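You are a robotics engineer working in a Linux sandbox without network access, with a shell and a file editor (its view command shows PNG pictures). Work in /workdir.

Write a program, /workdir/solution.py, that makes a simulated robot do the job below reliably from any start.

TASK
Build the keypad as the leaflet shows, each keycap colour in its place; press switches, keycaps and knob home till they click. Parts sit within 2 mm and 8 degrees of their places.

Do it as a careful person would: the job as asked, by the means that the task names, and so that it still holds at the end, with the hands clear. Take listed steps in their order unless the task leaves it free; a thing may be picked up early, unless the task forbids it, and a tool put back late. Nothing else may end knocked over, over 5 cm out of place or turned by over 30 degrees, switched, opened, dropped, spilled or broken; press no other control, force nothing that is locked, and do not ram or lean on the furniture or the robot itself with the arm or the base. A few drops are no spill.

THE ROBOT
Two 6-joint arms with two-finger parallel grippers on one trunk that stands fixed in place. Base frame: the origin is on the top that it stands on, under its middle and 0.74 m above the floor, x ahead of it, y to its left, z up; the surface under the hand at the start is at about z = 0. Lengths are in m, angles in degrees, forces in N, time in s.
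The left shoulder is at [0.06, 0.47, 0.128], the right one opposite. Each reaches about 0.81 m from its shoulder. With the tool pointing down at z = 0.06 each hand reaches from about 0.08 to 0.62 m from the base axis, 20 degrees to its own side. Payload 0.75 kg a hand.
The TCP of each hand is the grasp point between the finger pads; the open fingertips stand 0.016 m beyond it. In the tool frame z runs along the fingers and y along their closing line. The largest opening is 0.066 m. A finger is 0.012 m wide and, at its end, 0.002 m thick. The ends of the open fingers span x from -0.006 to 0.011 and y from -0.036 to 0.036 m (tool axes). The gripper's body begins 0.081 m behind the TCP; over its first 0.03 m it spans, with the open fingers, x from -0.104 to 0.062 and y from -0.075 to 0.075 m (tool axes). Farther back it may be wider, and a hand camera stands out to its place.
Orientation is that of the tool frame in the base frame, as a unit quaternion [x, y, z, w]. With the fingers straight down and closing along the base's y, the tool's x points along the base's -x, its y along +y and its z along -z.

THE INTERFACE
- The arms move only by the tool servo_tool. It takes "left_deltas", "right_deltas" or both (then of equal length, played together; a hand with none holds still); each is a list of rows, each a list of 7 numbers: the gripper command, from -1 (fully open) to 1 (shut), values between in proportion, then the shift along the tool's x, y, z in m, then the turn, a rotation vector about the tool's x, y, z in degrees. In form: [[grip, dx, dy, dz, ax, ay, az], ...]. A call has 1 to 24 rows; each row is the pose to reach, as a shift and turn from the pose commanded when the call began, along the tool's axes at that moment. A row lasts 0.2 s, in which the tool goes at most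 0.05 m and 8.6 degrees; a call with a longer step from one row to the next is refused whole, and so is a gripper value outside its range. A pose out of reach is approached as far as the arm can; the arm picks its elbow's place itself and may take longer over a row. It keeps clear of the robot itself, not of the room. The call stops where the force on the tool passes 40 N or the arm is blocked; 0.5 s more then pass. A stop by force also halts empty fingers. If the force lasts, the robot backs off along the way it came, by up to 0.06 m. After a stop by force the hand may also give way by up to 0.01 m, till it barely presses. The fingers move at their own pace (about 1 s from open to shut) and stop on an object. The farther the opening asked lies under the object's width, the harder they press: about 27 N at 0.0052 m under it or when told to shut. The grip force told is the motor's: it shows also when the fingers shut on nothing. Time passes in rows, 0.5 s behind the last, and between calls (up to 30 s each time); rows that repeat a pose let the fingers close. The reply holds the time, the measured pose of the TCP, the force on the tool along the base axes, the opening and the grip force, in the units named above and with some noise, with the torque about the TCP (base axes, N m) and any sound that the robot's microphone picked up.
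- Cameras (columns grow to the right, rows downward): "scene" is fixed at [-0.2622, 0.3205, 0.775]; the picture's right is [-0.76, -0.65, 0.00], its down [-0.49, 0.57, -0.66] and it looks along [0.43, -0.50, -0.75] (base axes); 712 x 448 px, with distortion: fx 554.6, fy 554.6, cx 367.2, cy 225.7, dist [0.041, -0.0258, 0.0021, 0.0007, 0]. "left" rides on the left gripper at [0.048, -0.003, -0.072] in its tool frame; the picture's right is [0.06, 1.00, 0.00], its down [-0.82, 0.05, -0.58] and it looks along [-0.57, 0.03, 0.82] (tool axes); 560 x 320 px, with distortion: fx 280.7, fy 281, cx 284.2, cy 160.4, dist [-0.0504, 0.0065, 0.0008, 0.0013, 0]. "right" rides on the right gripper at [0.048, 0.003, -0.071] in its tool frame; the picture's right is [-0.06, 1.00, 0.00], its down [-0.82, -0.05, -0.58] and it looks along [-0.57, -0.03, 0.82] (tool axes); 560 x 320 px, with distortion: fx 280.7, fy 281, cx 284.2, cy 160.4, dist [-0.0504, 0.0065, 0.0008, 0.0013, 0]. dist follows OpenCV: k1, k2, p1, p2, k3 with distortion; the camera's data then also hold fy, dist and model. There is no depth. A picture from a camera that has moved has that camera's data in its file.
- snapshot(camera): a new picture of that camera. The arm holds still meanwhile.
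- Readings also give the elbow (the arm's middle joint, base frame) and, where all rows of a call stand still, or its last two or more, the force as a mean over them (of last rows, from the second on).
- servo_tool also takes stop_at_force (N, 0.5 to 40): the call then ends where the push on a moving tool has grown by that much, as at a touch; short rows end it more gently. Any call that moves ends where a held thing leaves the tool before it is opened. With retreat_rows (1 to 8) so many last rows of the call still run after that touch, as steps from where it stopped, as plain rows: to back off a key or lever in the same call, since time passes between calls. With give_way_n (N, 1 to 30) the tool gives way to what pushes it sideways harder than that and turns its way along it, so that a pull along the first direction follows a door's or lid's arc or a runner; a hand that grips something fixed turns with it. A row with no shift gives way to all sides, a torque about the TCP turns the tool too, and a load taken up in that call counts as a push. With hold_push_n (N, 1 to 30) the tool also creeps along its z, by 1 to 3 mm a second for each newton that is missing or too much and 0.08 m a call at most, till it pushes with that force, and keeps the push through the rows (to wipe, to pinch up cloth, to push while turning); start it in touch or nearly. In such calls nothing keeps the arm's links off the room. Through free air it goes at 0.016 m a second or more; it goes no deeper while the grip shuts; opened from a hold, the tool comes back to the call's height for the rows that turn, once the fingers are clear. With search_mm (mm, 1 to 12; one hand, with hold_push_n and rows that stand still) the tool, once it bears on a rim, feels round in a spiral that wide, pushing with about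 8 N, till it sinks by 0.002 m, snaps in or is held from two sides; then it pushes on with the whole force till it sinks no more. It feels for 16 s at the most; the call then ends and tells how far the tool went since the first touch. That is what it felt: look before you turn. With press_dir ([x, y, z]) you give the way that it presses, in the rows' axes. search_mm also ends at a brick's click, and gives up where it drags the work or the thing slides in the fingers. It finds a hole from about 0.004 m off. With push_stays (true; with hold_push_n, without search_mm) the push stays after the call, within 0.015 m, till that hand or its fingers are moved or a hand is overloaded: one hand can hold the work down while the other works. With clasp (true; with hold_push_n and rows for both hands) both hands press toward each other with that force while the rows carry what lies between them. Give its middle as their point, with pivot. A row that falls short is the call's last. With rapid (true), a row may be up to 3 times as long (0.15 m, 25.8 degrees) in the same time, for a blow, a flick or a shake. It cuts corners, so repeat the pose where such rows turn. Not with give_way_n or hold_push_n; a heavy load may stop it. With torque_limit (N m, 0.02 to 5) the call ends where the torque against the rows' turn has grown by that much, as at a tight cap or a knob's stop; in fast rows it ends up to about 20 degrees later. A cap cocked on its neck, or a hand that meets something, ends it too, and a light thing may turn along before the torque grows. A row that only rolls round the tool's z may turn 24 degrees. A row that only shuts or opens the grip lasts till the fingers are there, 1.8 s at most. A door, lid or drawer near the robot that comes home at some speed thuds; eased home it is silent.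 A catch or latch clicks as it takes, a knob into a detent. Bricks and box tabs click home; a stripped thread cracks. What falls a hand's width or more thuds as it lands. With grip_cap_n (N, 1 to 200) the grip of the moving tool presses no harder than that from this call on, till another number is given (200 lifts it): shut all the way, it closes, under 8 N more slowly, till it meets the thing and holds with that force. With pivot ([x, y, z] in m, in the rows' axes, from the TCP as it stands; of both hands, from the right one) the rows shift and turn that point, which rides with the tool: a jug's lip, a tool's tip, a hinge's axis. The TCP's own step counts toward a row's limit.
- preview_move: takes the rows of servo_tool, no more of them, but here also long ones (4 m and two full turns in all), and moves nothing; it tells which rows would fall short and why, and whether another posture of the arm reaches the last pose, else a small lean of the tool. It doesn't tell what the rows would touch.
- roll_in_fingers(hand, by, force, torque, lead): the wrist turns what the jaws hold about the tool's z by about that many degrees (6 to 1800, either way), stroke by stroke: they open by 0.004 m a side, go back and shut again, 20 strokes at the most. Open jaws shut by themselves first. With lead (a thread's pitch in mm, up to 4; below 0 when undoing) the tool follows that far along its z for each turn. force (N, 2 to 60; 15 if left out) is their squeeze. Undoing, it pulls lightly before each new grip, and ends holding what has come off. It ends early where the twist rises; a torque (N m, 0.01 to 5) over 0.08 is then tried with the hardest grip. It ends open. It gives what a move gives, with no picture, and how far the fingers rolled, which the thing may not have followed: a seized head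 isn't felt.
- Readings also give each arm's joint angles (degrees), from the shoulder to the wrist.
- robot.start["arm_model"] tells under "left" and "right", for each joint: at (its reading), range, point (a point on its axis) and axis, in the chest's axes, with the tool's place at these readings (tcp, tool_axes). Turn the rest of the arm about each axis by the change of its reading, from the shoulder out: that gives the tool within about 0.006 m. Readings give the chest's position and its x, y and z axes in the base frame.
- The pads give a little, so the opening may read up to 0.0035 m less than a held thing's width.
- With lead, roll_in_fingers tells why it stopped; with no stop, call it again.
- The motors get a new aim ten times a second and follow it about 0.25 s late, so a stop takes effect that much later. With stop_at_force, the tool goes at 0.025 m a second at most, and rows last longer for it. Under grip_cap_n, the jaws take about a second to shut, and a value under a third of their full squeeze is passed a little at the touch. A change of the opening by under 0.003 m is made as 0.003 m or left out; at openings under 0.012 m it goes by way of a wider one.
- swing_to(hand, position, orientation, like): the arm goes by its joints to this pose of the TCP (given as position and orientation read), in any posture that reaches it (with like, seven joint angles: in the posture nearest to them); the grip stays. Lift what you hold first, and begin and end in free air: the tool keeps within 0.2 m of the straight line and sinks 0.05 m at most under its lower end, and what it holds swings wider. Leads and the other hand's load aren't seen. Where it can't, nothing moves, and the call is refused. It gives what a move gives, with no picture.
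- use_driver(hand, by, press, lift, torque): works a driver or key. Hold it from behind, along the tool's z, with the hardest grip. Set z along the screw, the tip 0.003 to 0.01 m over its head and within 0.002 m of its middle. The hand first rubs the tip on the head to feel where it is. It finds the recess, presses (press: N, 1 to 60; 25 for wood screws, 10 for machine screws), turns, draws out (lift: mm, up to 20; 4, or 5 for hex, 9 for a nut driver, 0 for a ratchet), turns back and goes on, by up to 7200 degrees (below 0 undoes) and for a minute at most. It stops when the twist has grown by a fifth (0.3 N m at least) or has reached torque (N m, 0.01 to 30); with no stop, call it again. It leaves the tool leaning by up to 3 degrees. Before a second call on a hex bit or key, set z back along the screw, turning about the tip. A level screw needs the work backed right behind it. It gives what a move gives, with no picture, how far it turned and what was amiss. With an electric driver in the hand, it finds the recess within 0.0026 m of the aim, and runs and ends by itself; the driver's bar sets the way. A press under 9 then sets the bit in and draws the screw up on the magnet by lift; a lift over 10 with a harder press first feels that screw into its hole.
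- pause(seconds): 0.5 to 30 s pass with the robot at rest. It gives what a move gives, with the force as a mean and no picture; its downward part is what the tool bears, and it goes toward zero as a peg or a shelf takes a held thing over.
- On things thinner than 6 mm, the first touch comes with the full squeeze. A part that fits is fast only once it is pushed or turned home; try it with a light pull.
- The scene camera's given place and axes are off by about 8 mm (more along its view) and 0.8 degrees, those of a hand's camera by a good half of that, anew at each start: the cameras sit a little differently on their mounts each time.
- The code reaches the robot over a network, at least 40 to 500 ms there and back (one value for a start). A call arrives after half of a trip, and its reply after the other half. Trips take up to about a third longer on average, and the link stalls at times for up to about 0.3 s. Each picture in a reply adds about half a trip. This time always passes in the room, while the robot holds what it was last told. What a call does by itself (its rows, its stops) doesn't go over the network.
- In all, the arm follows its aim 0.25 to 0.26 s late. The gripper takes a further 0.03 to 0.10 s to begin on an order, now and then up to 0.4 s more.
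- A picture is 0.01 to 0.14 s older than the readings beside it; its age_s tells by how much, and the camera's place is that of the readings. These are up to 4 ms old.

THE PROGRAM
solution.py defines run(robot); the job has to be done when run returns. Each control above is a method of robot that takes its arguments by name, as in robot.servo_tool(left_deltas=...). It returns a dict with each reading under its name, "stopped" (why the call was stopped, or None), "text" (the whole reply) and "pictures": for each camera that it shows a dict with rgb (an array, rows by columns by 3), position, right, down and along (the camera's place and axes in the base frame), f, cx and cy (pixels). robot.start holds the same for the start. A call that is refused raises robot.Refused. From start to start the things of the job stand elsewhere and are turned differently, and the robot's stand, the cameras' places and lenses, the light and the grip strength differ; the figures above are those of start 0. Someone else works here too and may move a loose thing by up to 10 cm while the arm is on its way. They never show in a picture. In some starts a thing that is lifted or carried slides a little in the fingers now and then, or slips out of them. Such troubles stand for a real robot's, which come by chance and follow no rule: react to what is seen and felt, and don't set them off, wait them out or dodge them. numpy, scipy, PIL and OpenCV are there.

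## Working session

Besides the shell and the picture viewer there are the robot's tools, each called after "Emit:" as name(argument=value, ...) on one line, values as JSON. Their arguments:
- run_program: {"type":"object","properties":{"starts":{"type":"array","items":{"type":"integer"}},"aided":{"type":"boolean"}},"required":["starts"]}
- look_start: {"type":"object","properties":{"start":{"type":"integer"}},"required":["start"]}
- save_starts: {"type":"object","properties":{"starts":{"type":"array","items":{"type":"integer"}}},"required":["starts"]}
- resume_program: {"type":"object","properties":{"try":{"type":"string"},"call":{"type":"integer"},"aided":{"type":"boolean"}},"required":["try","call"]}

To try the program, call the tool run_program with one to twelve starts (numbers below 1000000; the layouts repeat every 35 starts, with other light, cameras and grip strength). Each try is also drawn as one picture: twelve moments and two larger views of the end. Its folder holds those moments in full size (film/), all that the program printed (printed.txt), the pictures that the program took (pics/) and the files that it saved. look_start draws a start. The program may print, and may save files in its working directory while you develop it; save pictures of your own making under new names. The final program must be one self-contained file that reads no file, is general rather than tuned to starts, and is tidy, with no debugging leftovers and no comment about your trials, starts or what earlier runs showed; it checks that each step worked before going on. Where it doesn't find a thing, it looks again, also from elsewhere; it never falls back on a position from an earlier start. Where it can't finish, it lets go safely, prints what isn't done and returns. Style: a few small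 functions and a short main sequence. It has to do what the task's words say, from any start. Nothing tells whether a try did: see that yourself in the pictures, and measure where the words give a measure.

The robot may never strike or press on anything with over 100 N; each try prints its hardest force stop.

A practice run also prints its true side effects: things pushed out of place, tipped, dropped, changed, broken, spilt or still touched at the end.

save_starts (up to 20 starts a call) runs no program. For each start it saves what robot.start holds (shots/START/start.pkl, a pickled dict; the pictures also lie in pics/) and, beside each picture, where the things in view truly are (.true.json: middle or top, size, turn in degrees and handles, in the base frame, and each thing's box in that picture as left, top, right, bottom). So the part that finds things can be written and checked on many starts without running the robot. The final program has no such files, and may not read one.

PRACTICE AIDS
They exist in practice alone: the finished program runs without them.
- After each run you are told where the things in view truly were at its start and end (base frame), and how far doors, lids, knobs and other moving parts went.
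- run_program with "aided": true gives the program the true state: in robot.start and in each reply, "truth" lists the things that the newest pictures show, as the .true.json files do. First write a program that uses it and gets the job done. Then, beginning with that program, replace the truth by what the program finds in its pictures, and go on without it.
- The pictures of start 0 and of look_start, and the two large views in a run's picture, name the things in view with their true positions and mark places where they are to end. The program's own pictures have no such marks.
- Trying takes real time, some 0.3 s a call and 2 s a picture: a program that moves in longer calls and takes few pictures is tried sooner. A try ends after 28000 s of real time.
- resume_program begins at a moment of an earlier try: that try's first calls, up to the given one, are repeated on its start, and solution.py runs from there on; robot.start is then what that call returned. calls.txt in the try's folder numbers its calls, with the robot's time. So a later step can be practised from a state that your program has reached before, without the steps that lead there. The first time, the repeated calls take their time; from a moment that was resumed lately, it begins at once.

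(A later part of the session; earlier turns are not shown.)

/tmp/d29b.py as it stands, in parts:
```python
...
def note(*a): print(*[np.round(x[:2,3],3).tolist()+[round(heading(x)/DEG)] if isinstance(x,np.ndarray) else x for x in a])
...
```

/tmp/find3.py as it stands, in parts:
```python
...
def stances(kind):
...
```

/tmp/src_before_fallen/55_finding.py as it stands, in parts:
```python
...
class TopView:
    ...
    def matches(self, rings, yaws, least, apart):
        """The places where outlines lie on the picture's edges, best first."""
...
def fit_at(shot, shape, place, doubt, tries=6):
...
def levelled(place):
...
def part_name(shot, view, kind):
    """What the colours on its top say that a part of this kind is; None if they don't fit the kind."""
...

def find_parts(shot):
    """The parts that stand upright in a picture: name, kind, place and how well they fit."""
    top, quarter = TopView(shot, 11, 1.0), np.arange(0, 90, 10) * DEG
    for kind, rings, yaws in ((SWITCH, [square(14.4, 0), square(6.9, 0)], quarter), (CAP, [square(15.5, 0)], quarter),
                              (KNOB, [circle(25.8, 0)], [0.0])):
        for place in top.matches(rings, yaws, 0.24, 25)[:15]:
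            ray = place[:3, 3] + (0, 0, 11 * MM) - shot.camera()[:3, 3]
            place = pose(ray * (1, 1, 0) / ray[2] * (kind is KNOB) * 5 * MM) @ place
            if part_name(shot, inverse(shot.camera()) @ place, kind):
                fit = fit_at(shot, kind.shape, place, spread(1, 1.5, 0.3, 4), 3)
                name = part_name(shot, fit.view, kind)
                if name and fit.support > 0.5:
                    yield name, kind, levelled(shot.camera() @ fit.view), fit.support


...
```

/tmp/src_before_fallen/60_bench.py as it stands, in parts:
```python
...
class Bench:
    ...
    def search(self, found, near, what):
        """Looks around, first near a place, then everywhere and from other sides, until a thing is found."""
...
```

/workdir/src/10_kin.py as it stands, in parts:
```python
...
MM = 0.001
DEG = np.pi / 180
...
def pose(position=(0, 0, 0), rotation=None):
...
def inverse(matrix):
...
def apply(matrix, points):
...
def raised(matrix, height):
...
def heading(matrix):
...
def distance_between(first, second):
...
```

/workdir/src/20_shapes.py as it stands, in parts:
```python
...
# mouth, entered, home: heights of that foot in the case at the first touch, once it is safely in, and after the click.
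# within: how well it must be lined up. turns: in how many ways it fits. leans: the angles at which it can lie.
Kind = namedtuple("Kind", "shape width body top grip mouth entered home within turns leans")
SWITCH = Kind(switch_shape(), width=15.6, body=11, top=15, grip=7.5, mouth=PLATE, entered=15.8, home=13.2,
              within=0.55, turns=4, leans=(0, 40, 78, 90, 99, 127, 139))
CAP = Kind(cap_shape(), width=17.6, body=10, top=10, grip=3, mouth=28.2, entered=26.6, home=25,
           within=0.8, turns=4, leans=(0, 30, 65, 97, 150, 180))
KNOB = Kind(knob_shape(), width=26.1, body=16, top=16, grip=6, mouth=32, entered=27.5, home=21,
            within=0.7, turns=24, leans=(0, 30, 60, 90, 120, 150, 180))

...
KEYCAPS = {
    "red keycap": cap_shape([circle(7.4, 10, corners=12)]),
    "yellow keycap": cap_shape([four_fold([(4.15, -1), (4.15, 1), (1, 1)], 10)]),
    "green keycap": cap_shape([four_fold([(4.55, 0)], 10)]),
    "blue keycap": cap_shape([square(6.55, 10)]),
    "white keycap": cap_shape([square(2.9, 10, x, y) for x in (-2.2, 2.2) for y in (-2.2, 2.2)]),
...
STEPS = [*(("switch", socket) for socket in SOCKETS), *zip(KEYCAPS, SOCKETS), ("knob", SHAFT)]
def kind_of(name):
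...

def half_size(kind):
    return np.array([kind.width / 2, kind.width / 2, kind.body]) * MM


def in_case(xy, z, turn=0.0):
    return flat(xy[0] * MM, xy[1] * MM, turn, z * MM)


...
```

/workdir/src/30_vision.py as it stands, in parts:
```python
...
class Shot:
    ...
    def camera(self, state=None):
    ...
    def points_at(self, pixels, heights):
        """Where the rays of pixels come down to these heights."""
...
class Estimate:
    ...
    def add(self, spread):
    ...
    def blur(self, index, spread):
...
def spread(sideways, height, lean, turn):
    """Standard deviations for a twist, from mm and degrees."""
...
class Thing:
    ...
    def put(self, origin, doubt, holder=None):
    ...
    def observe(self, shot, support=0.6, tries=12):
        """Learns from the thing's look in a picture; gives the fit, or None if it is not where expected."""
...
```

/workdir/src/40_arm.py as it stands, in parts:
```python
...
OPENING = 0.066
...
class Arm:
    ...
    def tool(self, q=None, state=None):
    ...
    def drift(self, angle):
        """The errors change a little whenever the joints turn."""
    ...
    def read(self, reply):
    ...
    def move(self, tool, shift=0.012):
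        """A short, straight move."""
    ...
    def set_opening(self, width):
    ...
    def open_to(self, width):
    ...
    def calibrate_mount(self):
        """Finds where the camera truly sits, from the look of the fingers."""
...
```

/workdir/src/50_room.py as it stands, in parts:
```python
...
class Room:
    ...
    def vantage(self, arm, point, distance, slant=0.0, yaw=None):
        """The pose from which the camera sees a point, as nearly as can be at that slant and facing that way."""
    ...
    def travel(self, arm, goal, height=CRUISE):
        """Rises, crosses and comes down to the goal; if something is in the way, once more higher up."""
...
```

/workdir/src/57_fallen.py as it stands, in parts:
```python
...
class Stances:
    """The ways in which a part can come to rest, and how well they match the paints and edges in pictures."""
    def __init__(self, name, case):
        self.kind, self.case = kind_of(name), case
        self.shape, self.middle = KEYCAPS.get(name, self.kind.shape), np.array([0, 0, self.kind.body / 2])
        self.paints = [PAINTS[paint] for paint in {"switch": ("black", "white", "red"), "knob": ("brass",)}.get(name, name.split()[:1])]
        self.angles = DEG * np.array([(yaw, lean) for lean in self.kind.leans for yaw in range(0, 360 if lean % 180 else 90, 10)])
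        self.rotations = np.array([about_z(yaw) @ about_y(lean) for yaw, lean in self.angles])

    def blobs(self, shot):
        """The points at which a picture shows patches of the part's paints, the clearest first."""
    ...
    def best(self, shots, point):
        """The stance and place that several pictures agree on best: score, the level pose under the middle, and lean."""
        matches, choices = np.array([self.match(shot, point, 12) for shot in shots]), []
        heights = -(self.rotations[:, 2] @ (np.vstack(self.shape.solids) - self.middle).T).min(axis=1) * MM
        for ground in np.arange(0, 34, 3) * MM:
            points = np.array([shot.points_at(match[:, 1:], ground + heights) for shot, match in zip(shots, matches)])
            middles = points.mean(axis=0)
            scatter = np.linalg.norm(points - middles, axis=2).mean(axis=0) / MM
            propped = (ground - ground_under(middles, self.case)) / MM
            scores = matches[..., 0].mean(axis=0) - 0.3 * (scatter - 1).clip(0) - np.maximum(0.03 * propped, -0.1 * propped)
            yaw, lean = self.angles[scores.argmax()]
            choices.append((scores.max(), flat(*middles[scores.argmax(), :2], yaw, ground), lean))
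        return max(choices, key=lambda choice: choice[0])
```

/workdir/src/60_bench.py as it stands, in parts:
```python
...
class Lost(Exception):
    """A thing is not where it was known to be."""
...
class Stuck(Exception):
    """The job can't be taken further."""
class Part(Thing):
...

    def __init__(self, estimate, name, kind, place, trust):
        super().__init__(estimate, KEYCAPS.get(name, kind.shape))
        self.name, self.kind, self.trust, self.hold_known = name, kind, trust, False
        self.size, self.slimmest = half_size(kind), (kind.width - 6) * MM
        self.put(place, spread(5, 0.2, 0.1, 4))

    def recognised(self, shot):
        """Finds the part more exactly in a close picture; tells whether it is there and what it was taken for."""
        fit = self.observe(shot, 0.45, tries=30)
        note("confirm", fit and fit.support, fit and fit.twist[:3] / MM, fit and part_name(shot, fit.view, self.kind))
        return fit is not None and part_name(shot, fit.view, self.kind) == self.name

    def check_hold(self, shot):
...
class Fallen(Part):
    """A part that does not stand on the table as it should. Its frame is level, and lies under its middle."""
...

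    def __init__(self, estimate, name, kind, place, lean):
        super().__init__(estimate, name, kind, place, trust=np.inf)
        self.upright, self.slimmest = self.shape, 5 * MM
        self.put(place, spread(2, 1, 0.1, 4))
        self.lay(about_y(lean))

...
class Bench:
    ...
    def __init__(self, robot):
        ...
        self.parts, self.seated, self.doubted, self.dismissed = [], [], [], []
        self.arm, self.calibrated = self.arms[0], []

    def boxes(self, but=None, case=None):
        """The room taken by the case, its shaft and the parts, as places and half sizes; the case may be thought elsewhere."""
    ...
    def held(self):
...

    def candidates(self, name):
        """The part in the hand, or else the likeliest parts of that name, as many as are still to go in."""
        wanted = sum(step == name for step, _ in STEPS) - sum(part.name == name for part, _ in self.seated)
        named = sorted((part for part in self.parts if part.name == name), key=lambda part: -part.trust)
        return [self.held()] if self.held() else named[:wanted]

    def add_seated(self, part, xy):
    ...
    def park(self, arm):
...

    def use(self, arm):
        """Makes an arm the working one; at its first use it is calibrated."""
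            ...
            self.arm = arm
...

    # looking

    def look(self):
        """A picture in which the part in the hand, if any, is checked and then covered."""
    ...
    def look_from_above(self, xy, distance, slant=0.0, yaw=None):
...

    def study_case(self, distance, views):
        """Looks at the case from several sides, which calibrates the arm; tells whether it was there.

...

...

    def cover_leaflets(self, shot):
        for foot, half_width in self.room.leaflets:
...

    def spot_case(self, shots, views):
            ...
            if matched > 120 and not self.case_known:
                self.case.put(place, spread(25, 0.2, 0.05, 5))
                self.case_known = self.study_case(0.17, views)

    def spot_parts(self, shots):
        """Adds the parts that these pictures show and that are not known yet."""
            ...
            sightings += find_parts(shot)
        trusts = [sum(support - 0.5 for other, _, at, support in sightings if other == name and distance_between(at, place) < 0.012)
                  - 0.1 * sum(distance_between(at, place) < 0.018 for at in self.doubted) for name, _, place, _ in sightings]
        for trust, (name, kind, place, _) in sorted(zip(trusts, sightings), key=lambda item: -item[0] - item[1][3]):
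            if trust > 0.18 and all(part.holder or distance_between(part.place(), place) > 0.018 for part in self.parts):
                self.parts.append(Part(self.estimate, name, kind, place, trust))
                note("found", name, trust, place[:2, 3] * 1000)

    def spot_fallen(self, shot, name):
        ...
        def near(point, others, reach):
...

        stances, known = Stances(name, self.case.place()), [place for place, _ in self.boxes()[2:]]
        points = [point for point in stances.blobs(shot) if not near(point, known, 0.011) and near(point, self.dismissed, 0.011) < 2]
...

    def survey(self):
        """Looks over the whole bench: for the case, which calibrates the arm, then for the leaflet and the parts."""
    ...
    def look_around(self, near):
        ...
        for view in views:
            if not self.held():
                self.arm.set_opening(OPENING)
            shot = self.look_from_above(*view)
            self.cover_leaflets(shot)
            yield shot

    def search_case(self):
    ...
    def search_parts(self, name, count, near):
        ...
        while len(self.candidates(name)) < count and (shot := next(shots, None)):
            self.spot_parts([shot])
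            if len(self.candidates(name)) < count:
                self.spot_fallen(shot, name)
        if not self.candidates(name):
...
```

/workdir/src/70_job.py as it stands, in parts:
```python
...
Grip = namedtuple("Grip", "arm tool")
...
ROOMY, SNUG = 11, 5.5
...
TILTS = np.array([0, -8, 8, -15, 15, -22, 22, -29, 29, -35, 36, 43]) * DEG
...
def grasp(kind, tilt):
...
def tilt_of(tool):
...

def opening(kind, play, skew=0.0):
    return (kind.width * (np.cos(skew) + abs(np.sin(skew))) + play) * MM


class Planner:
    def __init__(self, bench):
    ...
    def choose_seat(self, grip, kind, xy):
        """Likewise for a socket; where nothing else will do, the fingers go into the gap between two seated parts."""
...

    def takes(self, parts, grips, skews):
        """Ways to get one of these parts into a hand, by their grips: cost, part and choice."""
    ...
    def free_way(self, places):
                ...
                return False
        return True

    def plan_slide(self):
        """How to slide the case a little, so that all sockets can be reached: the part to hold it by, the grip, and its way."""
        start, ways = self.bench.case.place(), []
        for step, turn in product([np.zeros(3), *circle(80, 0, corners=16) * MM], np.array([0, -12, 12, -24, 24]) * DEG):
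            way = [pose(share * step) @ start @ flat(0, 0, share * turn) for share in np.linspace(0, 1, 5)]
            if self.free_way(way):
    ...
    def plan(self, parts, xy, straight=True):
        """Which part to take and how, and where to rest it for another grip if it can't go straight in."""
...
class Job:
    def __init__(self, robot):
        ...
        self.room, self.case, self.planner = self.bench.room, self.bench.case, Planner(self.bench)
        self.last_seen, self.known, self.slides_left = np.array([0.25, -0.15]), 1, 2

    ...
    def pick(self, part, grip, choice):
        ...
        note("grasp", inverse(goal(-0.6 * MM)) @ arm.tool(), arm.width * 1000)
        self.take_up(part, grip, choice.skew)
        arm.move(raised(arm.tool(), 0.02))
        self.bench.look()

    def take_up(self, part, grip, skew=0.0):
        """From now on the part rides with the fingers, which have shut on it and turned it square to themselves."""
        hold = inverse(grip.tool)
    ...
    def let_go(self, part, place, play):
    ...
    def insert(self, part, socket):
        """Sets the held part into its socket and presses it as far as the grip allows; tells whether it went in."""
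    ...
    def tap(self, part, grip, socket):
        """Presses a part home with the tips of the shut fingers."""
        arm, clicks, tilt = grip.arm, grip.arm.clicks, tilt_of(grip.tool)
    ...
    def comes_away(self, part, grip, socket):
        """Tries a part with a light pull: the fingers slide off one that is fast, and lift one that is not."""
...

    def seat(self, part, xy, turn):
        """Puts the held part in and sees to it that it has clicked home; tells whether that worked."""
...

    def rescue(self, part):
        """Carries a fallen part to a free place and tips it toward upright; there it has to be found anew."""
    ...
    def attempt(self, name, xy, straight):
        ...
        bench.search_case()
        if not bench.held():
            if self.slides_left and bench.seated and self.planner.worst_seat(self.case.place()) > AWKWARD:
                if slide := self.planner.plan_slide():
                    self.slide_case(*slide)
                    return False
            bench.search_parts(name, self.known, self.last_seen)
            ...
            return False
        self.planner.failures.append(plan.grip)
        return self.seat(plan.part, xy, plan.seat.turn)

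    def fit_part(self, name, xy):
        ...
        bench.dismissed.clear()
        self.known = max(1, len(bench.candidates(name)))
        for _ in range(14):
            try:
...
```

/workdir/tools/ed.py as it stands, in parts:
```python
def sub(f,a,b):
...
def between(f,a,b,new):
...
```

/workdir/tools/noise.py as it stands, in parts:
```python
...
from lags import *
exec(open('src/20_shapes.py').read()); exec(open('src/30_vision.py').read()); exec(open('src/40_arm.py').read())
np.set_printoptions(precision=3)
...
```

```bash
cd /workdir && cat > /tmp/stat.py <<'E'
import glob,re,collections,numpy as np
conf=collections.defaultdict(list); width=collections.defaultdict(list); st=collections.defaultdict(list)
for d in sorted(glob.glob('runs/0[23]*')):
    if not (23<=int(d[5:8])): continue
    try: L=open(d+'/printed.txt').read().split('\n')
    except: continue
    cur=None; first=True
    for l in L:
        w=l.split()
        if len(w)<3 or not w[0].isdigit(): continue
        if w[2] in('PLAN','RESCUE'):
            cur=(w[2][0],w[3]); first=True
        if w[2]=='confirm' and cur and cur[0]=='P':
            if first: conf[cur[1]].append((float(w[3]) if w[3]!='None' else 0,d[5:],w[0],' '.join(w[-2:])[-14:]))
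            first=False
        if w[2]=='grasp' and cur: width[cur[0]+(cur[1] if cur[1] in('switch','knob') else 'cap')].append((float(w[-1]),d[5:],w[0]))
        if w[2]=='stance':
            m=re.search(r'stance (\w+)( keycap)? (\S+) .* (\S+)$',l); st[m[1]].append((float(m[3]),int(float(m[4])),d[5:8]+d[14:],w[0]))
for k,v in conf.items():
    v=sorted(v); print(k,len(v),'median',v[len(v)//2][0]); print('   ',[x for x in v if x[0]<0.8][:14])
for k,v in width.items():
    v=sorted(v); print(k,len(v),v[len(v)//2][0],v[:6],v[-6:])
for k,v in st.items(): print(k,sorted(v))
E
python /tmp/stat.py
```

```text
switch 236 median 0.88
    [(0, '023_start12', '47', 'None None'), (0, '023_start5', '135', 'None None'), (0, '023_start9', '45', 'None None'), (0, '027_start8', '80', 'None None'), (0, '030_start15', '128', 'None None'), (0, '030_start19', '127', 'None None'), (0, '032_start20', '371', 'None None'), (0, '034_start29', '330', 'None None'), (0, '034_start29', '343', 'None None'), (0, '034_start29', '370', 'None None'), (0, '034_start29', '383', 'None None'), (0, '034_start29', '483', 'None None'), (0, '034_start31', '191', 'None None'), (0.77, '032_start20', '96', '0.27] switch')]
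red 53 median 0.94
    [(0, '023_start0', '470', 'None None'), (0, '034_start30', '765', 'None None'), (0.52, '034_start30', '609', 'red keycap'), (0.58, '034_start30', '692', 'red keycap'), (0.59, '034_start30', '587', 'red keycap'), (0.63, '034_start30', '636', 'red keycap'), (0.63, '034_start30', '752', 'red keycap'), (0.64, '034_start30', '658', 'red keycap'), (0.74, '034_start30', '737', 'red keycap')]
yellow 30 median 0.94
    []
green 33 median 0.95
    []
blue 33 median 0.94
    [(0, '023_start0', '718', 'None None'), (0, '023_start8', '320', 'None None'), (0, '023_start8', '350', 'None None'), (0, '023_start8', '380', 'None None'), (0, '023_start8', '410', 'None None')]
white 36 median 0.92
    [(0, '023_start0', '750', 'None None'), (0, '032_start27', '702', 'None None'), (0, '032_start28', '1256', 'None None'), (0.6, '023_start0', '754', '-0.86] None'), (0.79, '032_start20', '1144', 'white keycap')]
purple 31 median 0.95
    []
knob 46 median 0.72
    [(0, '023_start13', '962', 'None None'), (0, '023_start13', '971', 'None None'), (0, '030_start19', '465', 'None None'), (0, '030_start19', '475', 'None None'), (0, '030_start19', '485', 'None None'), (0, '030_start8', '499', 'None None'), (0.47, '032_start20', '1307', '0.87] knob'), (0.61, '030_start19', '495', '2.18] None'), (0.61, '034_start19', '427', '1.27] knob'), (0.62, '032_start20', '1486', '-0.79] knob'), (0.62, '032_start28', '1742', '-0.56] knob'), (0.64, '030_start16', '437', '0.96] knob'), (0.65, '023_start0', '857', '-0.27] knob'), (0.65, '027_start13', '443', '0.37] knob')]
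Pswitch 222 14.1 [(13.7, '034_start31', '467'), (13.8, '023_start0', '209'), (13.9, '023_start5', '112'), (13.9, '023_start5', '73'), (13.9, '030_start23', '105'), (13.9, '030_start23', '167')] [(15.3, '034_start29', '253'), (15.4, '023_start13', '113'), (15.4, '023_start13', '324'), (15.4, '023_start13', '529'), (15.4, '034_start31', '239'), (19.2, '027_start17', '205')]
Pcap 236 16.6 [(0.0, '034_start30', '595'), (0.0, '034_start30', '621'), (8.0, '034_start30', '642'), (11.6, '034_start30', '743'), (13.7, '031_start4', '280'), (14.0, '031_start4', '244')] [(17.8, '034_start30', '708'), (19.4, '034_start30', '674'), (25.2, '031_start10', '353'), (25.4, '031_start1', '256'), (25.5, '031_start24', '244'), (25.5, '031_start4', '302')]
Pknob 39 25.5 [(25.1, '030_start15', '434'), (25.2, '023_start6', '697'), (25.2, '027_start17', '403'), (25.2, '027_start26', '440'), (25.2, '027_start6', '447'), (25.2, '030_start16', '443')] [(25.7, '034_start19', '433'), (25.7, '034_start30', '1011'), (25.8, '027_start13', '449'), (25.8, '027_start8', '190'), (25.8, '030_start8', '457'), (25.8, '034_start31', '703')]
Rswitch 18 15.1 [(0.0, '034_start29', '426'), (15.0, '032_start21', '281'), (15.0, '032_start21', '446'), (15.0, '032_start21', '502'), (15.0, '032_start27', '363'), (15.0, '034_start29', '457')] [(15.2, '032_start28', '219'), (15.3, '032_start20', '346'), (15.3, '032_start20', '596'), (15.3, '032_start27', '324'), (15.3, '032_start28', '986'), (15.7, '032_start28', '178')]
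Rcap 14 17.2 [(0.0, '034_start30', '569'), (9.7, '032_start20', '1222'), (12.6, '034_start30', '537'), (16.7, '032_start20', '962'), (17.0, '032_start27', '538'), (17.1, '032_start20', '1261')] [(17.3, '032_start21', '807'), (17.4, '032_start21', '1020'), (17.4, '032_start21', '760'), (17.4, '032_start21', '964'), (17.5, '032_start20', '916'), (17.5, '032_start28', '1512')]
Rknob 7 25.2 [(24.8, '032_start20', '1408'), (25.0, '032_start20', '1462'), (25.0, '032_start28', '1664'), (25.2, '032_start27', '886'), (25.5, '032_start27', '933'), (25.6, '032_start20', '1369')] [(25.0, '032_start20', '1462'), (25.0, '032_start28', '1664'), (25.2, '032_start27', '886'), (25.5, '032_start27', '933'), (25.6, '032_start20', '1369'), (25.6, '032_start28', '1724')]
switch [(-2.22, 0, '03228', '643'), (-1.04, 127, '03228', '715'), (-0.9, 78, '03228', '854'), (-0.72, 0, '03220', '437'), (-0.6, 0, '03228', '784'), (-0.59, 0, '03227', '264'), (-0.53, 127, '03228', '429'), (-0.51, 99, '03220', '167'), (-0.51, 139, '03227', '287'), (-0.51, 139, '03228', '495'), (-0.49, 0, '03228', '917'), (-0.46, 40, '03220', '512'), (-0.42, 0, '03431', '260'), (-0.41, 78, '03220', '538'), (-0.38, 78, '03220', '417'), (-0.36, 78, '03228', '837'), (-0.34, 78, '03220', '674'), (-0.31, 127, '03220', '138'), (-0.3, 90, '03228', '626'), (-0.3, 99, '03220', '460'), (-0.3, 99, '03228', '674'), (-0.29, 139, '03220', '690'), (-0.27, 40, '03228', '523'), (-0.23, 99, '03228', '406'), (-0.19, 90, '03220', '489'), (-0.19, 127, '03430', '134'), (-0.14, 40, '03228', '133'), (-0.14, 127, '03220', '122'), (-0.07, 99, '03228', '936'), (0.0, 0, '03228', '817'), (0.0, 0, '03430', '137'), (0.07, 0, '03228', '149'), (0.15, 78, '03227', '238'), (0.16, 139, '03228', '599'), (0.17, 90, '03228', '867'), (0.17, 139, '03220', '151'), (0.19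, 127, '03220', '548'), (0.25, 40, '03431', '277'), (0.27, 90, '03228', '455'), (0.35, 127, '03227', '215'), (0.49, 40, '03228', '767'), (0.53, 40, '03228', '900'), (0.66, 139, '03228', '582'), (0.88, 0, '03220', '394'), (0.89, 78, '03228', '475'), (1.0, 78, '03228', '687'), (1.04, 127, '03228', '504'), (1.12, 78, '03228', '814'), (1.38, 78, '03228', '969'), (1.43, 0, '03228', '556'), (1.46, 99, '03228', '873'), (1.67, 99, '03220', '586'), (1.68, 90, '03228', '209'), (1.68, 99, '03227', '353'), (1.74, 99, '03430', '188'), (1.77, 0, '03431', '431'), (1.8, 78, '03227', '307'), (1.82, 0, '03220', '570'), (1.87, 139, '03228', '168'), (1.96, 90, '03221', '483'), (2.03, 139, '03221', '264'), (2.06, 0, '03220', '329'), (2.06, 139, '03430', '156'), (2.12, 139, '03221', '429'), (2.17, 0, '03423', '247'), (2.29, 99, '03221', '318'), (2.57, 0, '03220', '711'), (2.66, 0, '03429', '447'), (2.78, 0, '03429', '413')]
red [(0.93, 0, '03430', '780'), (1.1, 0, '03430', '799'), (1.24, 0, '03430', '499'), (1.29, 0, '03430', '559'), (2.13, 97, '03227', '528'), (2.17, 97, '03228', '1066'), (2.3, 97, '03220', '952'), (2.49, 97, '03220', '906')]
purple [(1.92, 97, '03220', '1212'), (1.98, 97, '03220', '1251'), (2.15, 97, '03228', '1549'), (2.68, 180, '03228', '1502')]
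knob [(1.64, 90, '03227', '923'), (1.72, 90, '03220', '1359'), (1.94, 90, '03228', '1707'), (1.98, 90, '03220', '1445'), (2.81, 180, '03228', '1649'), (3.0, 180, '03220', '1395'), (3.16, 180, '03227', '876')]
green [(2.24, 97, '03221', '790'), (2.27, 180, '03221', '749')]
white [(-1.85, 97, '03228', '1375'), (-0.82, 97, '03228', '1355'), (-0.5, 65, '03228', '1433'), (-0.28, 97, '03227', '751'), (-0.26, 150, '03228', '1417'), (-0.16, 150, '03228', '1289'), (0.12, 65, '03228', '1398'), (0.21, 97, '03228', '1329'), (0.25, 97, '03221', '934'), (0.4, 180, '03228', '1279'), (0.42, 97, '03228', '1319'), (2.09, 97, '03221', '1001'), (2.52, 180, '03221', '954')]
```

```bash
cd /workdir && grep -v '^\.\.\.' runs/034_start31/printed.txt | awk '$1>=225 && $1<=460' | grep -v ' line \| hold \| case ' | cut -c1-250 | head -70; python tools/lg.py 034_start31 3 1 all 241-262
```

```text
 227  344.6 SEATED switch 1
 227  344.6 PLAN switch left -8.00 1.81 None 0.00
 231  352.9 confirm 0.85 [ 0.1  -1.71 -0.28] switch
 233  355.5 confirm 0.85 [0.38 0.2  0.11] switch
 239  366.8 grasp [0.9  0.02 0.71] rpy [-0.12  0.3   0.17] 15.40
 246  378.9 SLIPPED switch [270.35 -75.22  51.05] rpy [179.77  -7.07 -36.93]
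 251  384.6 hints [(np.float64(2.32), array([258.54, -96.58,  25.  ])), (np.float64(1.92), array([ 271.83, -148.99,   25.  ])), (np.float64(1.89), array([ 267.28, -155.27,   25.  ])), (np.float64(1.56), array([272.45, -80.22,  25.  ]))]
 260  402.9 stance switch -0.42 [258.18 -96.71  12.  ] rpy [ 0.  0. 50.] 0.00
 277  425.4 stance switch 0.25 [ 264.94 -157.18   18.  ] rpy [   0.    0. -110.] 40.00
 280  434.2 found switch 0.37 [110.83  18.94]
 281  437.7 PLAN switch left -22.00 2.18 None 0.00
 291  448.1 confirm 0.89 [ 0.27  1.37 -0.78] switch
 293  450.5 confirm 0.91 [ 0.09 -0.2   0.71] switch
 297  457.6 grasp [-0.31  0.24  0.22] rpy [ 0.22 -0.1   0.11] 15.10
 325  501.2 SLID 0.86 [1.81 0.53 6.74] rpy [ -0.26 -15.74   0.93]
 325  501.2 down [-0.61  5.55 32.63] [-4. 10. 31.] 0 False
 327  505.1 PLAN switch left -37.57 3.30 [190. -60.   0.] rpy [0. 0. 0.] None
 340  523.8 rest [190.08 -59.     6.28] rpy [ 0.08 -0.22 89.87] [-2.8  3.6  3.4]
 343  527.6 PLAN switch right 0.00 1.34 None 0.00
 351  543.3 confirm 0.85 [-2.38  2.65  0.36] switch
 353  545.7 confirm 0.92 [-0.29 -0.03  0.51] switch
 359  556.3 grasp [-1.06  0.66 -1.9 ] rpy [0.02 0.25 0.14] 14.00
 374  579.4 BLOCKED
 374  579.4 PLAN switch right 0.60 1.53 None None
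 383  590.3 BLOCKED
 383  590.3 PLAN switch right 0.83 1.95 [ 310. -180.    0.] rpy [0. 0. 0.] None
 390  600.7 rest [ 309.52 -180.37   -3.92] rpy [-0.69  0.71  0.01] [1.5 3.6 8.4]
 393  604.5 PLAN switch right -8.00 1.19 None 0.00
 396  607.6 confirm 0.88 [-1.66  1.85 -0.1 ] switch
 398  609.9 confirm 0.91 [ 0.14 -0.12  0.09] switch
 406  624.8 grasp [-0.58  0.01 -0.61] rpy [0.27 0.04 0.26] 14.00
 410  629.2 SLIPPED switch [ 301.32 -129.38   71.91] rpy [ 179.88   -7.65 -154.61]
 415  635.2 hints [(np.float64(1.93), array([278.37, -80.75,  25.  ])), (np.float64(1.21), array([472.17, -68.59,   7.  ])), (np.float64(0.81), array([ 303.55, -225.05,    7.  ])), (np.float64(0.77), array([234.21,   3.71,   7.  ]))]
 431  660.0 stance switch 1.77 [274.58 -77.39  18.  ] rpy [ 0.  0. 50.] 0.00
 432  666.4 RESCUE switch right 0.00 0.32 Choice(cost=np.float64(0.3195944515335668), turn=np.float64(0.0), skew=0.0, play=11) 0.00
 436  673.2 confirm fallen 0.84 [ 0.82 -0.18 -3.41]
 438  675.6 confirm fallen 0.85 [ 0.18  1.49 -0.25]
 442  682.8 grasp [-0.05 -0.17 -1.27] rpy [-0.07  0.2   0.19] 15.10
 449  692.3 rest [ 310.1  -180.2     0.64] rpy [-0.58 -0.43 90.22] [-3.  -3.4  7.4]
 455  700.0 found switch 0.37 [ 310.2  -180.57]
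 455  700.0 found switch 0.35 [ 315.26 -222.  ]
 456  703.5 PLAN switch right 8.00 1.46 None 0.00
 459  709.1 confirm 0.91 [ 0.17 -0.37  2.31] switch
```

View /workdir/out/m.png

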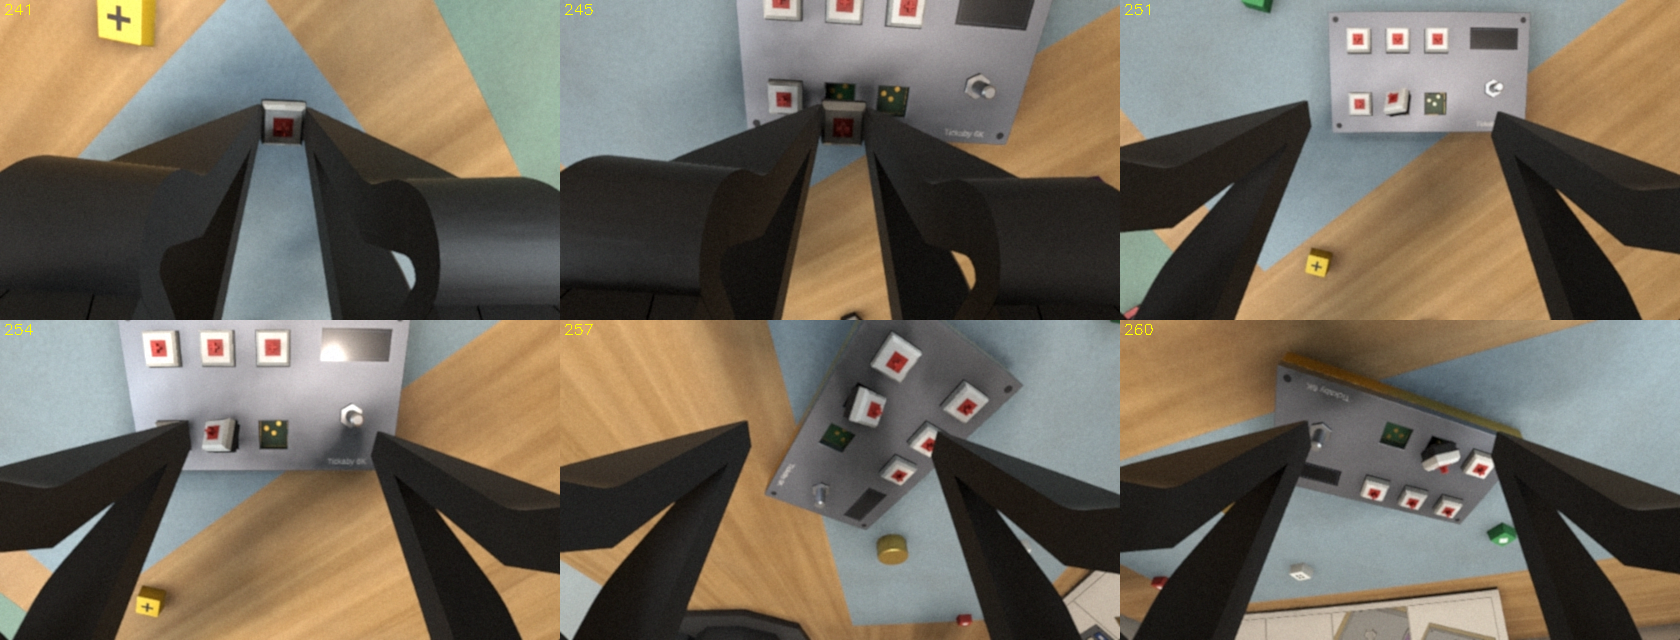

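```bash
cd /workdir && rm -rf /tmp/src_034 && cp -r src /tmp/src_034 && cat tools/ed.py && python - <<'E'
exec(open('tools/ed.py').read())
# kinds: how sure a close look must be
sub('20_shapes.py','''# within: how well it must be lined up. turns: in how many ways it fits. leans: the angles at which it can lie.
Kind = namedtuple("Kind", "shape width body top grip mouth entered home within turns leans")''','''# within: how well it must be lined up. turns: in how many ways it fits. leans: the angles at which it can lie.
# clear: the share of its edges that a close picture shows at the least.
Kind = namedtuple("Kind", "shape width body top grip mouth entered home within turns leans clear")''')
sub('20_shapes.py','leans=(0, 40, 78, 90, 99, 127, 139))','leans=(0, 40, 78, 90, 99, 127, 139), clear=0.62)')
sub('20_shapes.py','leans=(0, 30, 65, 97, 150, 180))','leans=(0, 30, 65, 97, 150, 180), clear=0.7)')
sub('20_shapes.py','leans=(0, 30, 60, 90, 120, 150, 180))','leans=(0, 30, 60, 90, 120, 150, 180), clear=0.45)')
sub('20_shapes.py','''def half_size(kind):''','''def shape_of(name):
    return KEYCAPS.get(name, kind_of(name).shape)


def half_size(kind):''')

sub('57_fallen.py','self.shape, self.middle = KEYCAPS.get(name, self.kind.shape), np.array','self.shape, self.middle = shape_of(name), np.array')
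between('57_fallen.py','''        matches, choices = np.array([self.match(shot, point, 12)''','''            middles = points.mean(axis=0)''','''        heights = -(self.rotations[:, 2] @ (np.vstack(self.shape.solids) - self.middle).T).min(axis=1) * MM
        grounds, likenesses, sightings, choices = np.arange(0, 34, 3) * MM, [], [], []
        for shot in shots:
            match = self.match(shot, point, 12)
            likenesses.append(match[:, 0])
            sightings.append([shot.points_at(match[:, 1:], ground + heights) for ground in grounds])
        for ground, points in zip(grounds, np.swapaxes(sightings, 0, 1)):
''')
sub('57_fallen.py','scores = matches[..., 0].mean(axis=0) - 0.3','scores = np.mean(likenesses, axis=0) - 0.3')
E
sed -n '/def best/,$p' src/57_fallen.py
```

```text
def sub(f,a,b):
    s=open('/workdir/src/'+f).read(); assert s.count(a)==1,(f,a,s.count(a)); open('/workdir/src/'+f,'w').write(s.replace(a,b))
def between(f,a,b,new):
    s=open('/workdir/src/'+f).read(); i=s.index(a); j=s.index(b,i) if b else len(s); open('/workdir/src/'+f,'w').write(s[:i]+new+s[j:])
    def best(self, shots, point):
        """The stance and place that several pictures agree on best: score, the level pose under the middle, and lean."""
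        heights = -(self.rotations[:, 2] @ (np.vstack(self.shape.solids) - self.middle).T).min(axis=1) * MM
        grounds, likenesses, sightings, choices = np.arange(0, 34, 3) * MM, [], [], []
        for shot in shots:
            match = self.match(shot, point, 12)
            likenesses.append(match[:, 0])
            sightings.append([shot.points_at(match[:, 1:], ground + heights) for ground in grounds])
        for ground, points in zip(grounds, np.swapaxes(sightings, 0, 1)):
            middles = points.mean(axis=0)
            scatter = np.linalg.norm(points - middles, axis=2).mean(axis=0) / MM
            propped = (ground - ground_under(middles, self.case)) / MM
            scores = np.mean(likenesses, axis=0) - 0.3 * (scatter - 1).clip(0) - np.maximum(0.03 * propped, -0.1 * propped)
            yaw, lean = self.angles[scores.argmax()]
            choices.append((scores.max(), flat(*middles[scores.argmax(), :2], yaw, ground), lean))
        return max(choices, key=lambda choice: choice[0])
```

```bash
cd /workdir && python - <<'E'
exec(open('tools/ed.py').read())
f='60_bench.py'
sub(f,'''    def __init__(self, estimate, name, kind, place, trust):
        super().__init__(estimate, KEYCAPS.get(name, kind.shape))
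        self.name, self.kind, self.trust, self.hold_known = name, kind, trust, False
        self.size, self.slimmest = half_size(kind), (kind.width - 6) * MM
''','''    def __init__(self, estimate, name, place, trust):
        super().__init__(estimate, shape_of(name))
        self.name, self.kind, self.trust, self.hold_known = name, kind_of(name), trust, False
        self.size, self.slimmest = half_size(self.kind), (self.kind.width - 6) * MM
''')
sub(f,'''        return fit is not None and part_name(shot, fit.view, self.kind) == self.name
''','''        return fit is not None and looks_like(shot, fit, self.name)

    def feels_right(self, width, skew):
        """Whether fingers that have shut gently on the part can stand this far apart."""
        return opening(self.kind, -3.5) < width < opening(self.kind, 1, skew)
''')
sub(f,'''    def __init__(self, estimate, name, kind, place, lean):
        super().__init__(estimate, name, kind, place, trust=np.inf)
''','''    def __init__(self, estimate, name, place, lean):
        super().__init__(estimate, name, place, trust=np.inf)
''')
sub(f,'''        return True

    def check_hold(self, shot):
        """It is carried''','''        return True

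    def feels_right(self, width, skew):
        return width > self.slimmest

    def check_hold(self, shot):
        """It is carried''')
sub(f,'self.arm, self.calibrated = self.arms[0], []','self.arm, self.calibrated = self.arms[0], set()')
between(f,'    def use(self, arm):','    # looking','''    def can_see(self, arm, xy):
        return self.room.vantage(arm, np.r_[xy, 0.01], 0.17) is not None

    def use(self, arm):
        """Makes an arm the working one. At its first use it is calibrated, on the case or else on a part that it can see."""
        if arm is not self.arm:
            self.park(self.arm)
            self.arm = arm
        if not arm.mount_readings:
            arm.calibrate_mount()
        if self.case_known and arm not in self.calibrated:
            things = [self.case, *sorted(self.parts, key=lambda part: distance_between(part.place(), pose(arm.shoulder)))]
            for thing in [thing for thing in things if self.can_see(arm, thing.place()[:2, 3])][:3]:
                if self.study(thing, 0.2, 5):
                    break

    def turn_to(self, xy):
        """With empty hands, changes arms if only the other one can see a place."""
        if not self.held():
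            self.use(next((arm for arm in (self.arm, *self.arms) if self.can_see(arm, xy)), self.arm))
            self.arm.set_opening(OPENING)

''')
between(f,'    def study_case(','    def cover_leaflets','''    def look_again(self, *view):
        """Likewise in a search; the case, if it shows, corrects the camera's place."""
        shot = self.look_from_above(*view)
        self.cover_leaflets(shot)
        if self.case_known:
            self.case.observe(shot, 0.7)
        return shot

    def study(self, thing, distance, views):
        """Looks at a thing from several sides, which calibrates the arm; tells whether it was there.

        As a wrong first match would spoil all others, each picture has a chance to come first.
        """
        shots = [self.look_from_above(thing.place()[:2, 3], distance, 24 * DEG, heading(self.arm.tool()) + np.pi + 1.3 * (view > 0))
                 for view in range(views)]
        estimate = self.estimate
        outcomes = [(views / 2, estimate.mean, estimate.covariance)]
        for first in range(views):
            seen, estimate.mean, estimate.covariance = 0, *map(np.copy, outcomes[0][1:])
            for shot in shots[first:] + shots[:first]:
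                self.arm.drift(0.6)
                fit = thing.observe(shot, 0.6, tries=40)
                note("study", fit and fit.support, fit and fit.matched, self.estimate.mean[self.arm.index[:9]] / DEG)
                seen += fit is not None
            outcomes.append((seen, estimate.mean, estimate.covariance))
            if seen == views:
                break
        seen, estimate.mean, estimate.covariance = max(outcomes, key=lambda outcome: outcome[0])
        if seen > views / 2:
            self.calibrated.add(self.arm)
        return seen > views / 2

    def look_at_case(self, shot=None):
        """Follows the case, which a touch may have nudged."""
        shot = shot or self.look()
        for nudge in (0.3, 4):
            self.estimate.blur(self.case.index, spread(nudge, 0, 0, 0.6 * nudge))
            fit = self.case.observe(shot, 0.55)
            if fit:
                note("case", fit.support, fit.matched, fit.twist[:3] / MM)
                return shot
        raise Lost(self.case)

''')
sub(f,'''                self.case.put(place, spread(25, 0.2, 0.05, 5))
                self.case_known = self.study_case(0.17, views)''','''                self.turn_to(place[:2, 3])
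                self.case.put(place, spread(25, 0.2, 0.05, 5))
                self.case_known = self.study(self.case, 0.17, views)''')
sub(f,'for other, _, at, support in sightings','for other, at, support in sightings')
sub(f,'for name, _, place, _ in sightings]','for name, place, _ in sightings]')
sub(f,'for trust, (name, kind, place, _) in sorted(zip(trusts, sightings), key=lambda item: -item[0] - item[1][3]):','for trust, (name, place, _) in sorted(zip(trusts, sightings), key=lambda item: -item[0] - item[1][2]):')
sub(f,'Part(self.estimate, name, kind, place, trust)','Part(self.estimate, name, place, trust)')
between(f,'        stances, known = Stances(name','    def survey','''        stances = Stances(name, self.case.place())
        known = [place for place, _ in self.boxes()[2:]] if name == "switch" else []
        points = [point for point in stances.blobs(shot) if not near(point, known, 0.011) and near(point, self.dismissed, 0.011) < 2]
        hints = sorted(((stances.match(shot, point)[:, 0].max(), point) for point in points[:8]), key=lambda hint: -hint[0])
        note("hints", [(round(hint, 2), point * 1000) for hint, point in hints[:4]])
        for point in [point for hint, point in hints[:2] if hint > 0.9]:
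            self.turn_to(point[:2])
            yaws = heading(self.arm.tool()) + np.array([3, 5, 1]) * np.pi / 3
            score, place, lean = stances.best((self.look_again(point[:2], 0.15, 24 * DEG, yaw) for yaw in yaws), point)
            note("stance", name, score, place, lean / DEG)
            least = (1.2 if name == "switch" else 1.8) - 0.45 * near(point, self.dismissed, 0.011)
            if score > least and not near(place[:2, 3], known, 0.009 if lean else 0.017):
                self.parts.append(Fallen(self.estimate, name, place, lean))
                return
            self.dismissed += [pose(point)] * (1 + (score < 0.4))

    def spot_in_socket(self, name, xy):
        """Adds a part of that name that has dropped into a socket, and gives it if it stands there straight."""
        kind = kind_of(name)
        self.parts = [part for part in self.parts if distance_between(part.place(), self.case.place() @ in_case(xy, 0)) > 0.012]
        self.turn_to(apply(self.case.place(), in_case(xy, 0)[:3, 3])[:2])
        for turn in (0, 2):
            socket = self.case.place() @ in_case(xy, kind.entered)
            shot = self.look_at_case(self.look_from_above(socket[:2, 3], 0.15, 24 * DEG, heading(self.arm.tool()) + turn))
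            socket = self.case.place() @ in_case(xy, kind.entered)
            straight, askew = (fit_at(shot, shape_of(name), socket, doubt, 60) for doubt in (spread(0.3, 2, 1.5, 2), spread(2, 3, 15, 12)))
            note("SOCKET", *[(round(fit.support, 2), fit.matched, part_name(shot, fit.view, kind), fit.twist / np.repeat([MM, DEG], 3)) for fit in (straight, askew)])
            if looks_like(shot, straight, name) and straight.support > askew.support - 0.1:
                self.parts.append(Part(self.estimate, name, socket, np.inf))
                return self.parts[-1]
            if looks_like(shot, askew, name):
                half = pose((0, 0, kind.body / 2 * MM))
                self.parts.append(Fallen(self.estimate, name, levelled(shot.camera() @ askew.view @ half) @ inverse(half), 0.0))
                return None
        return None

''')
sub(f,'''            if not self.held():
                self.arm.set_opening(OPENING)
            shot = self.look_from_above(*view)
            self.cover_leaflets(shot)
            yield shot
''','''            self.turn_to(view[0])
            yield self.look_again(*view)
''')
sub(f,'''            self.spot_parts([shot])
            if len(self.candidates(name)) < count:
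''','''            self.spot_parts([shot])
            if len(self.candidates(name)) < self.wanted(name):
''')
sub(f,'''    def candidates(self, name):
        """The part in the hand, or else the likeliest parts of that name, as many as are still to go in."""
        wanted = sum(step == name for step, _ in STEPS) - sum(part.name == name for part, _ in self.seated)
        named = sorted((part for part in self.parts if part.name == name), key=lambda part: -part.trust)
        return [self.held()] if self.held() else named[:wanted]
''','''    def wanted(self, name):
        return sum(step == name for step, _ in STEPS) - sum(part.name == name for part, _ in self.seated)

    def candidates(self, name):
        """The part in the hand, or else the likeliest parts of that name, as many as are still to go in."""
        named = sorted((part for part in self.parts if part.name == name), key=lambda part: -part.trust)
        return [self.held()] if self.held() else named[:self.wanted(name)]
''')
f='55_finding.py'
sub(f,'''def find_parts(shot):
    """The parts that stand upright in a picture: name, kind, place and how well they fit."""''','''def looks_like(shot, fit, name):
    return fit.support > kind_of(name).clear and part_name(shot, fit.view, kind_of(name)) == name


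def find_parts(shot):
    """The parts that stand upright in a picture: name, place and how well they fit."""''')
sub(f,'yield name, kind, levelled','yield name, levelled')
f='70_job.py'
sub(f,'''def opening(kind, play, skew=0.0):
    return (kind.width * (np.cos(skew) + abs(np.sin(skew))) + play) * MM


''','')
sub('20_shapes.py','''def in_case(''','''def opening(kind, play, skew=0.0):
    return (kind.width * (np.cos(skew) + abs(np.sin(skew))) + play) * MM


def in_case(''')
sub(f,'''        self.take_up(part, grip, choice.skew)
''','''        if not part.feels_right(arm.width, choice.skew):
            arm.open_to(width)
            raise Lost(part)
        self.take_up(part, grip, choice.skew)
''')
between(f,'    def seat(self','    def rescue','''    def socket(self, xy, turn):
        """The pose of a part's foot at a socket, as a function of its height in mm."""
        return lambda height: self.case.place() @ in_case(xy, height, turn)

    def press_home(self, part, grip, xy, socket, clicked):
        """Sees to it that a part in its socket is fast, by its click or else by a pull; tells whether it is."""
        if not (clicked or self.tap(part, grip, socket)):
            if self.comes_away(part, grip, socket):
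                return False
            grip.arm.open_to(opening(part.kind, SNUG))
        self.bench.add_seated(part, xy)
        note("SEATED", part.name, int(clicked))
        return True

    def seat(self, part, xy, turn):
        """Puts the held part in; tells whether it has gone home."""
        arm, clicks, socket = part.holder, part.holder.clicks, self.socket(xy, turn)
        if not self.insert(part, socket):
            return False
        grip = Grip(arm, grasp(part.kind, tilt_of(inverse(socket(0)) @ arm.tool())))
        self.let_go(part, socket(part.kind.home), SNUG)
        return self.press_home(part, grip, xy, socket, arm.clicks > clicks)

    def seat_dropped(self, part, xy):
        """Likewise for a part that has dropped into its socket by itself."""
        grip, turn = self.planner.plan_press(part.kind, xy)
        socket = self.socket(xy, turn)
        self.bench.use(grip.arm)
        grip.arm.set_opening(opening(part.kind, SNUG))
        self.room.travel(grip.arm, socket(part.kind.home + 28) @ grip.tool)
        return self.press_home(part, grip, xy, socket, clicked=False)

''')
sub(f,'''        """Presses a part home with the tips of the shut fingers."""''','''        """Presses a part with the tips of the shut fingers; tells whether it clicked."""''')
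sub(f,'''        arm.move(raised(arm.tool(), 0.02))
        arm.open_to(opening(part.kind, SNUG))

''','''        arm.move(raised(arm.tool(), 0.02))
        arm.open_to(opening(part.kind, SNUG))
        return arm.clicks > clicks

''')
sub(f,'''    def takes(self, parts''','''    def plan_press(self, kind, xy):
        """The grip and turn with which an empty hand comes down on a socket most easily."""
        grips = [Grip(arm, grasp(kind, tilt)) for arm in self.bench.arms for tilt in TILTS]
        seat, grip = min(((self.choose_seat(grip, kind, xy), grip) for grip in grips),
                         key=lambda way: way[0].cost + (way[1].arm is not self.bench.arm))
        if seat.cost == np.inf:
            raise Stuck("a socket is out of reach")
        return grip, seat.turn

    def takes(self, parts''')
sub(f,'''        if not bench.held():
            if self.slides_left''','''        if not bench.held():
            if self.socket_in_doubt and (part := bench.spot_in_socket(name, xy)):
                return self.seat_dropped(part, xy)
            self.socket_in_doubt = False
            if self.slides_left''')
sub(f,'''        self.planner.failures.append(plan.grip)
''','''        self.planner.failures.append(plan.grip)
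        self.socket_in_doubt = True
''')
sub(f,'''        self.known = max(1, len(bench.candidates(name)))
''','''        self.known, self.socket_in_doubt = max(1, len(bench.candidates(name))), False
''')
sub(f,'''self.last_seen, self.known, self.slides_left = np.array([0.25, -0.15]), 1, 2''','''self.last_seen, self.known, self.socket_in_doubt, self.slides_left = np.array([0.25, -0.15]), 1, False, 2''')
E
grep -n "study_case\|Fallen(\|Part(" src/*.py; cat tools/replay.py
```

```text
src/60_bench.py:21:class Part(Thing):
src/60_bench.py:56:class Fallen(Part):
src/60_bench.py:247:                self.parts.append(Part(self.estimate, name, place, trust))
src/60_bench.py:267:                self.parts.append(Fallen(self.estimate, name, place, lean))
src/60_bench.py:283:                self.parts.append(Part(self.estimate, name, socket, np.inf))
src/60_bench.py:287:                self.parts.append(Fallen(self.estimate, name, levelled(shot.camera() @ askew.view @ half) @ inverse(half), 0.0))
# python tools/replay.py RUN  : feeds a logged run to solution.py
import sys,os; sys.path.insert(0,'/workdir/tools')
from lg import *
class End(BaseException): pass
class Replay:
    class Refused(Exception): pass
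    def __init__(s,L,strict=False): s.L=L; s.start=L[0][2]; s.i=0
    def __getattr__(s,name):
        def call(**k):
            j=s.i+1
            if j>=len(s.L): raise End()
            if s.L[j][0]!=name:
                if name=='servo_tool' and s.i and s.L[s.i][0]=='servo_tool': return dict(s.L[s.i][2],text='')
                while j<len(s.L) and s.L[j][0]!=name: j+=1
                if j>=len(s.L): raise End()
                if j>s.i+2: print('** replay out of step at',s.i,name)
            s.i=j; r=s.L[j][2]
            if isinstance(r,tuple): raise s.Refused(r[1])
            return dict(r,pictures={n:dict(p,rgb=rgb(p)) for n,p in r.get('pictures',{}).items()})
        return call
if __name__=='__main__':
    L=load(sys.argv[1]); os.makedirs('/workdir/out/replay',exist_ok=True); os.chdir('/workdir/out/replay')
    g={'__name__':'sol'}; exec(compile(open('/workdir/solution.py').read(),'/workdir/solution.py','exec'),g)
    try: g['run'](Replay(L))
    except End: print('end of log')
```

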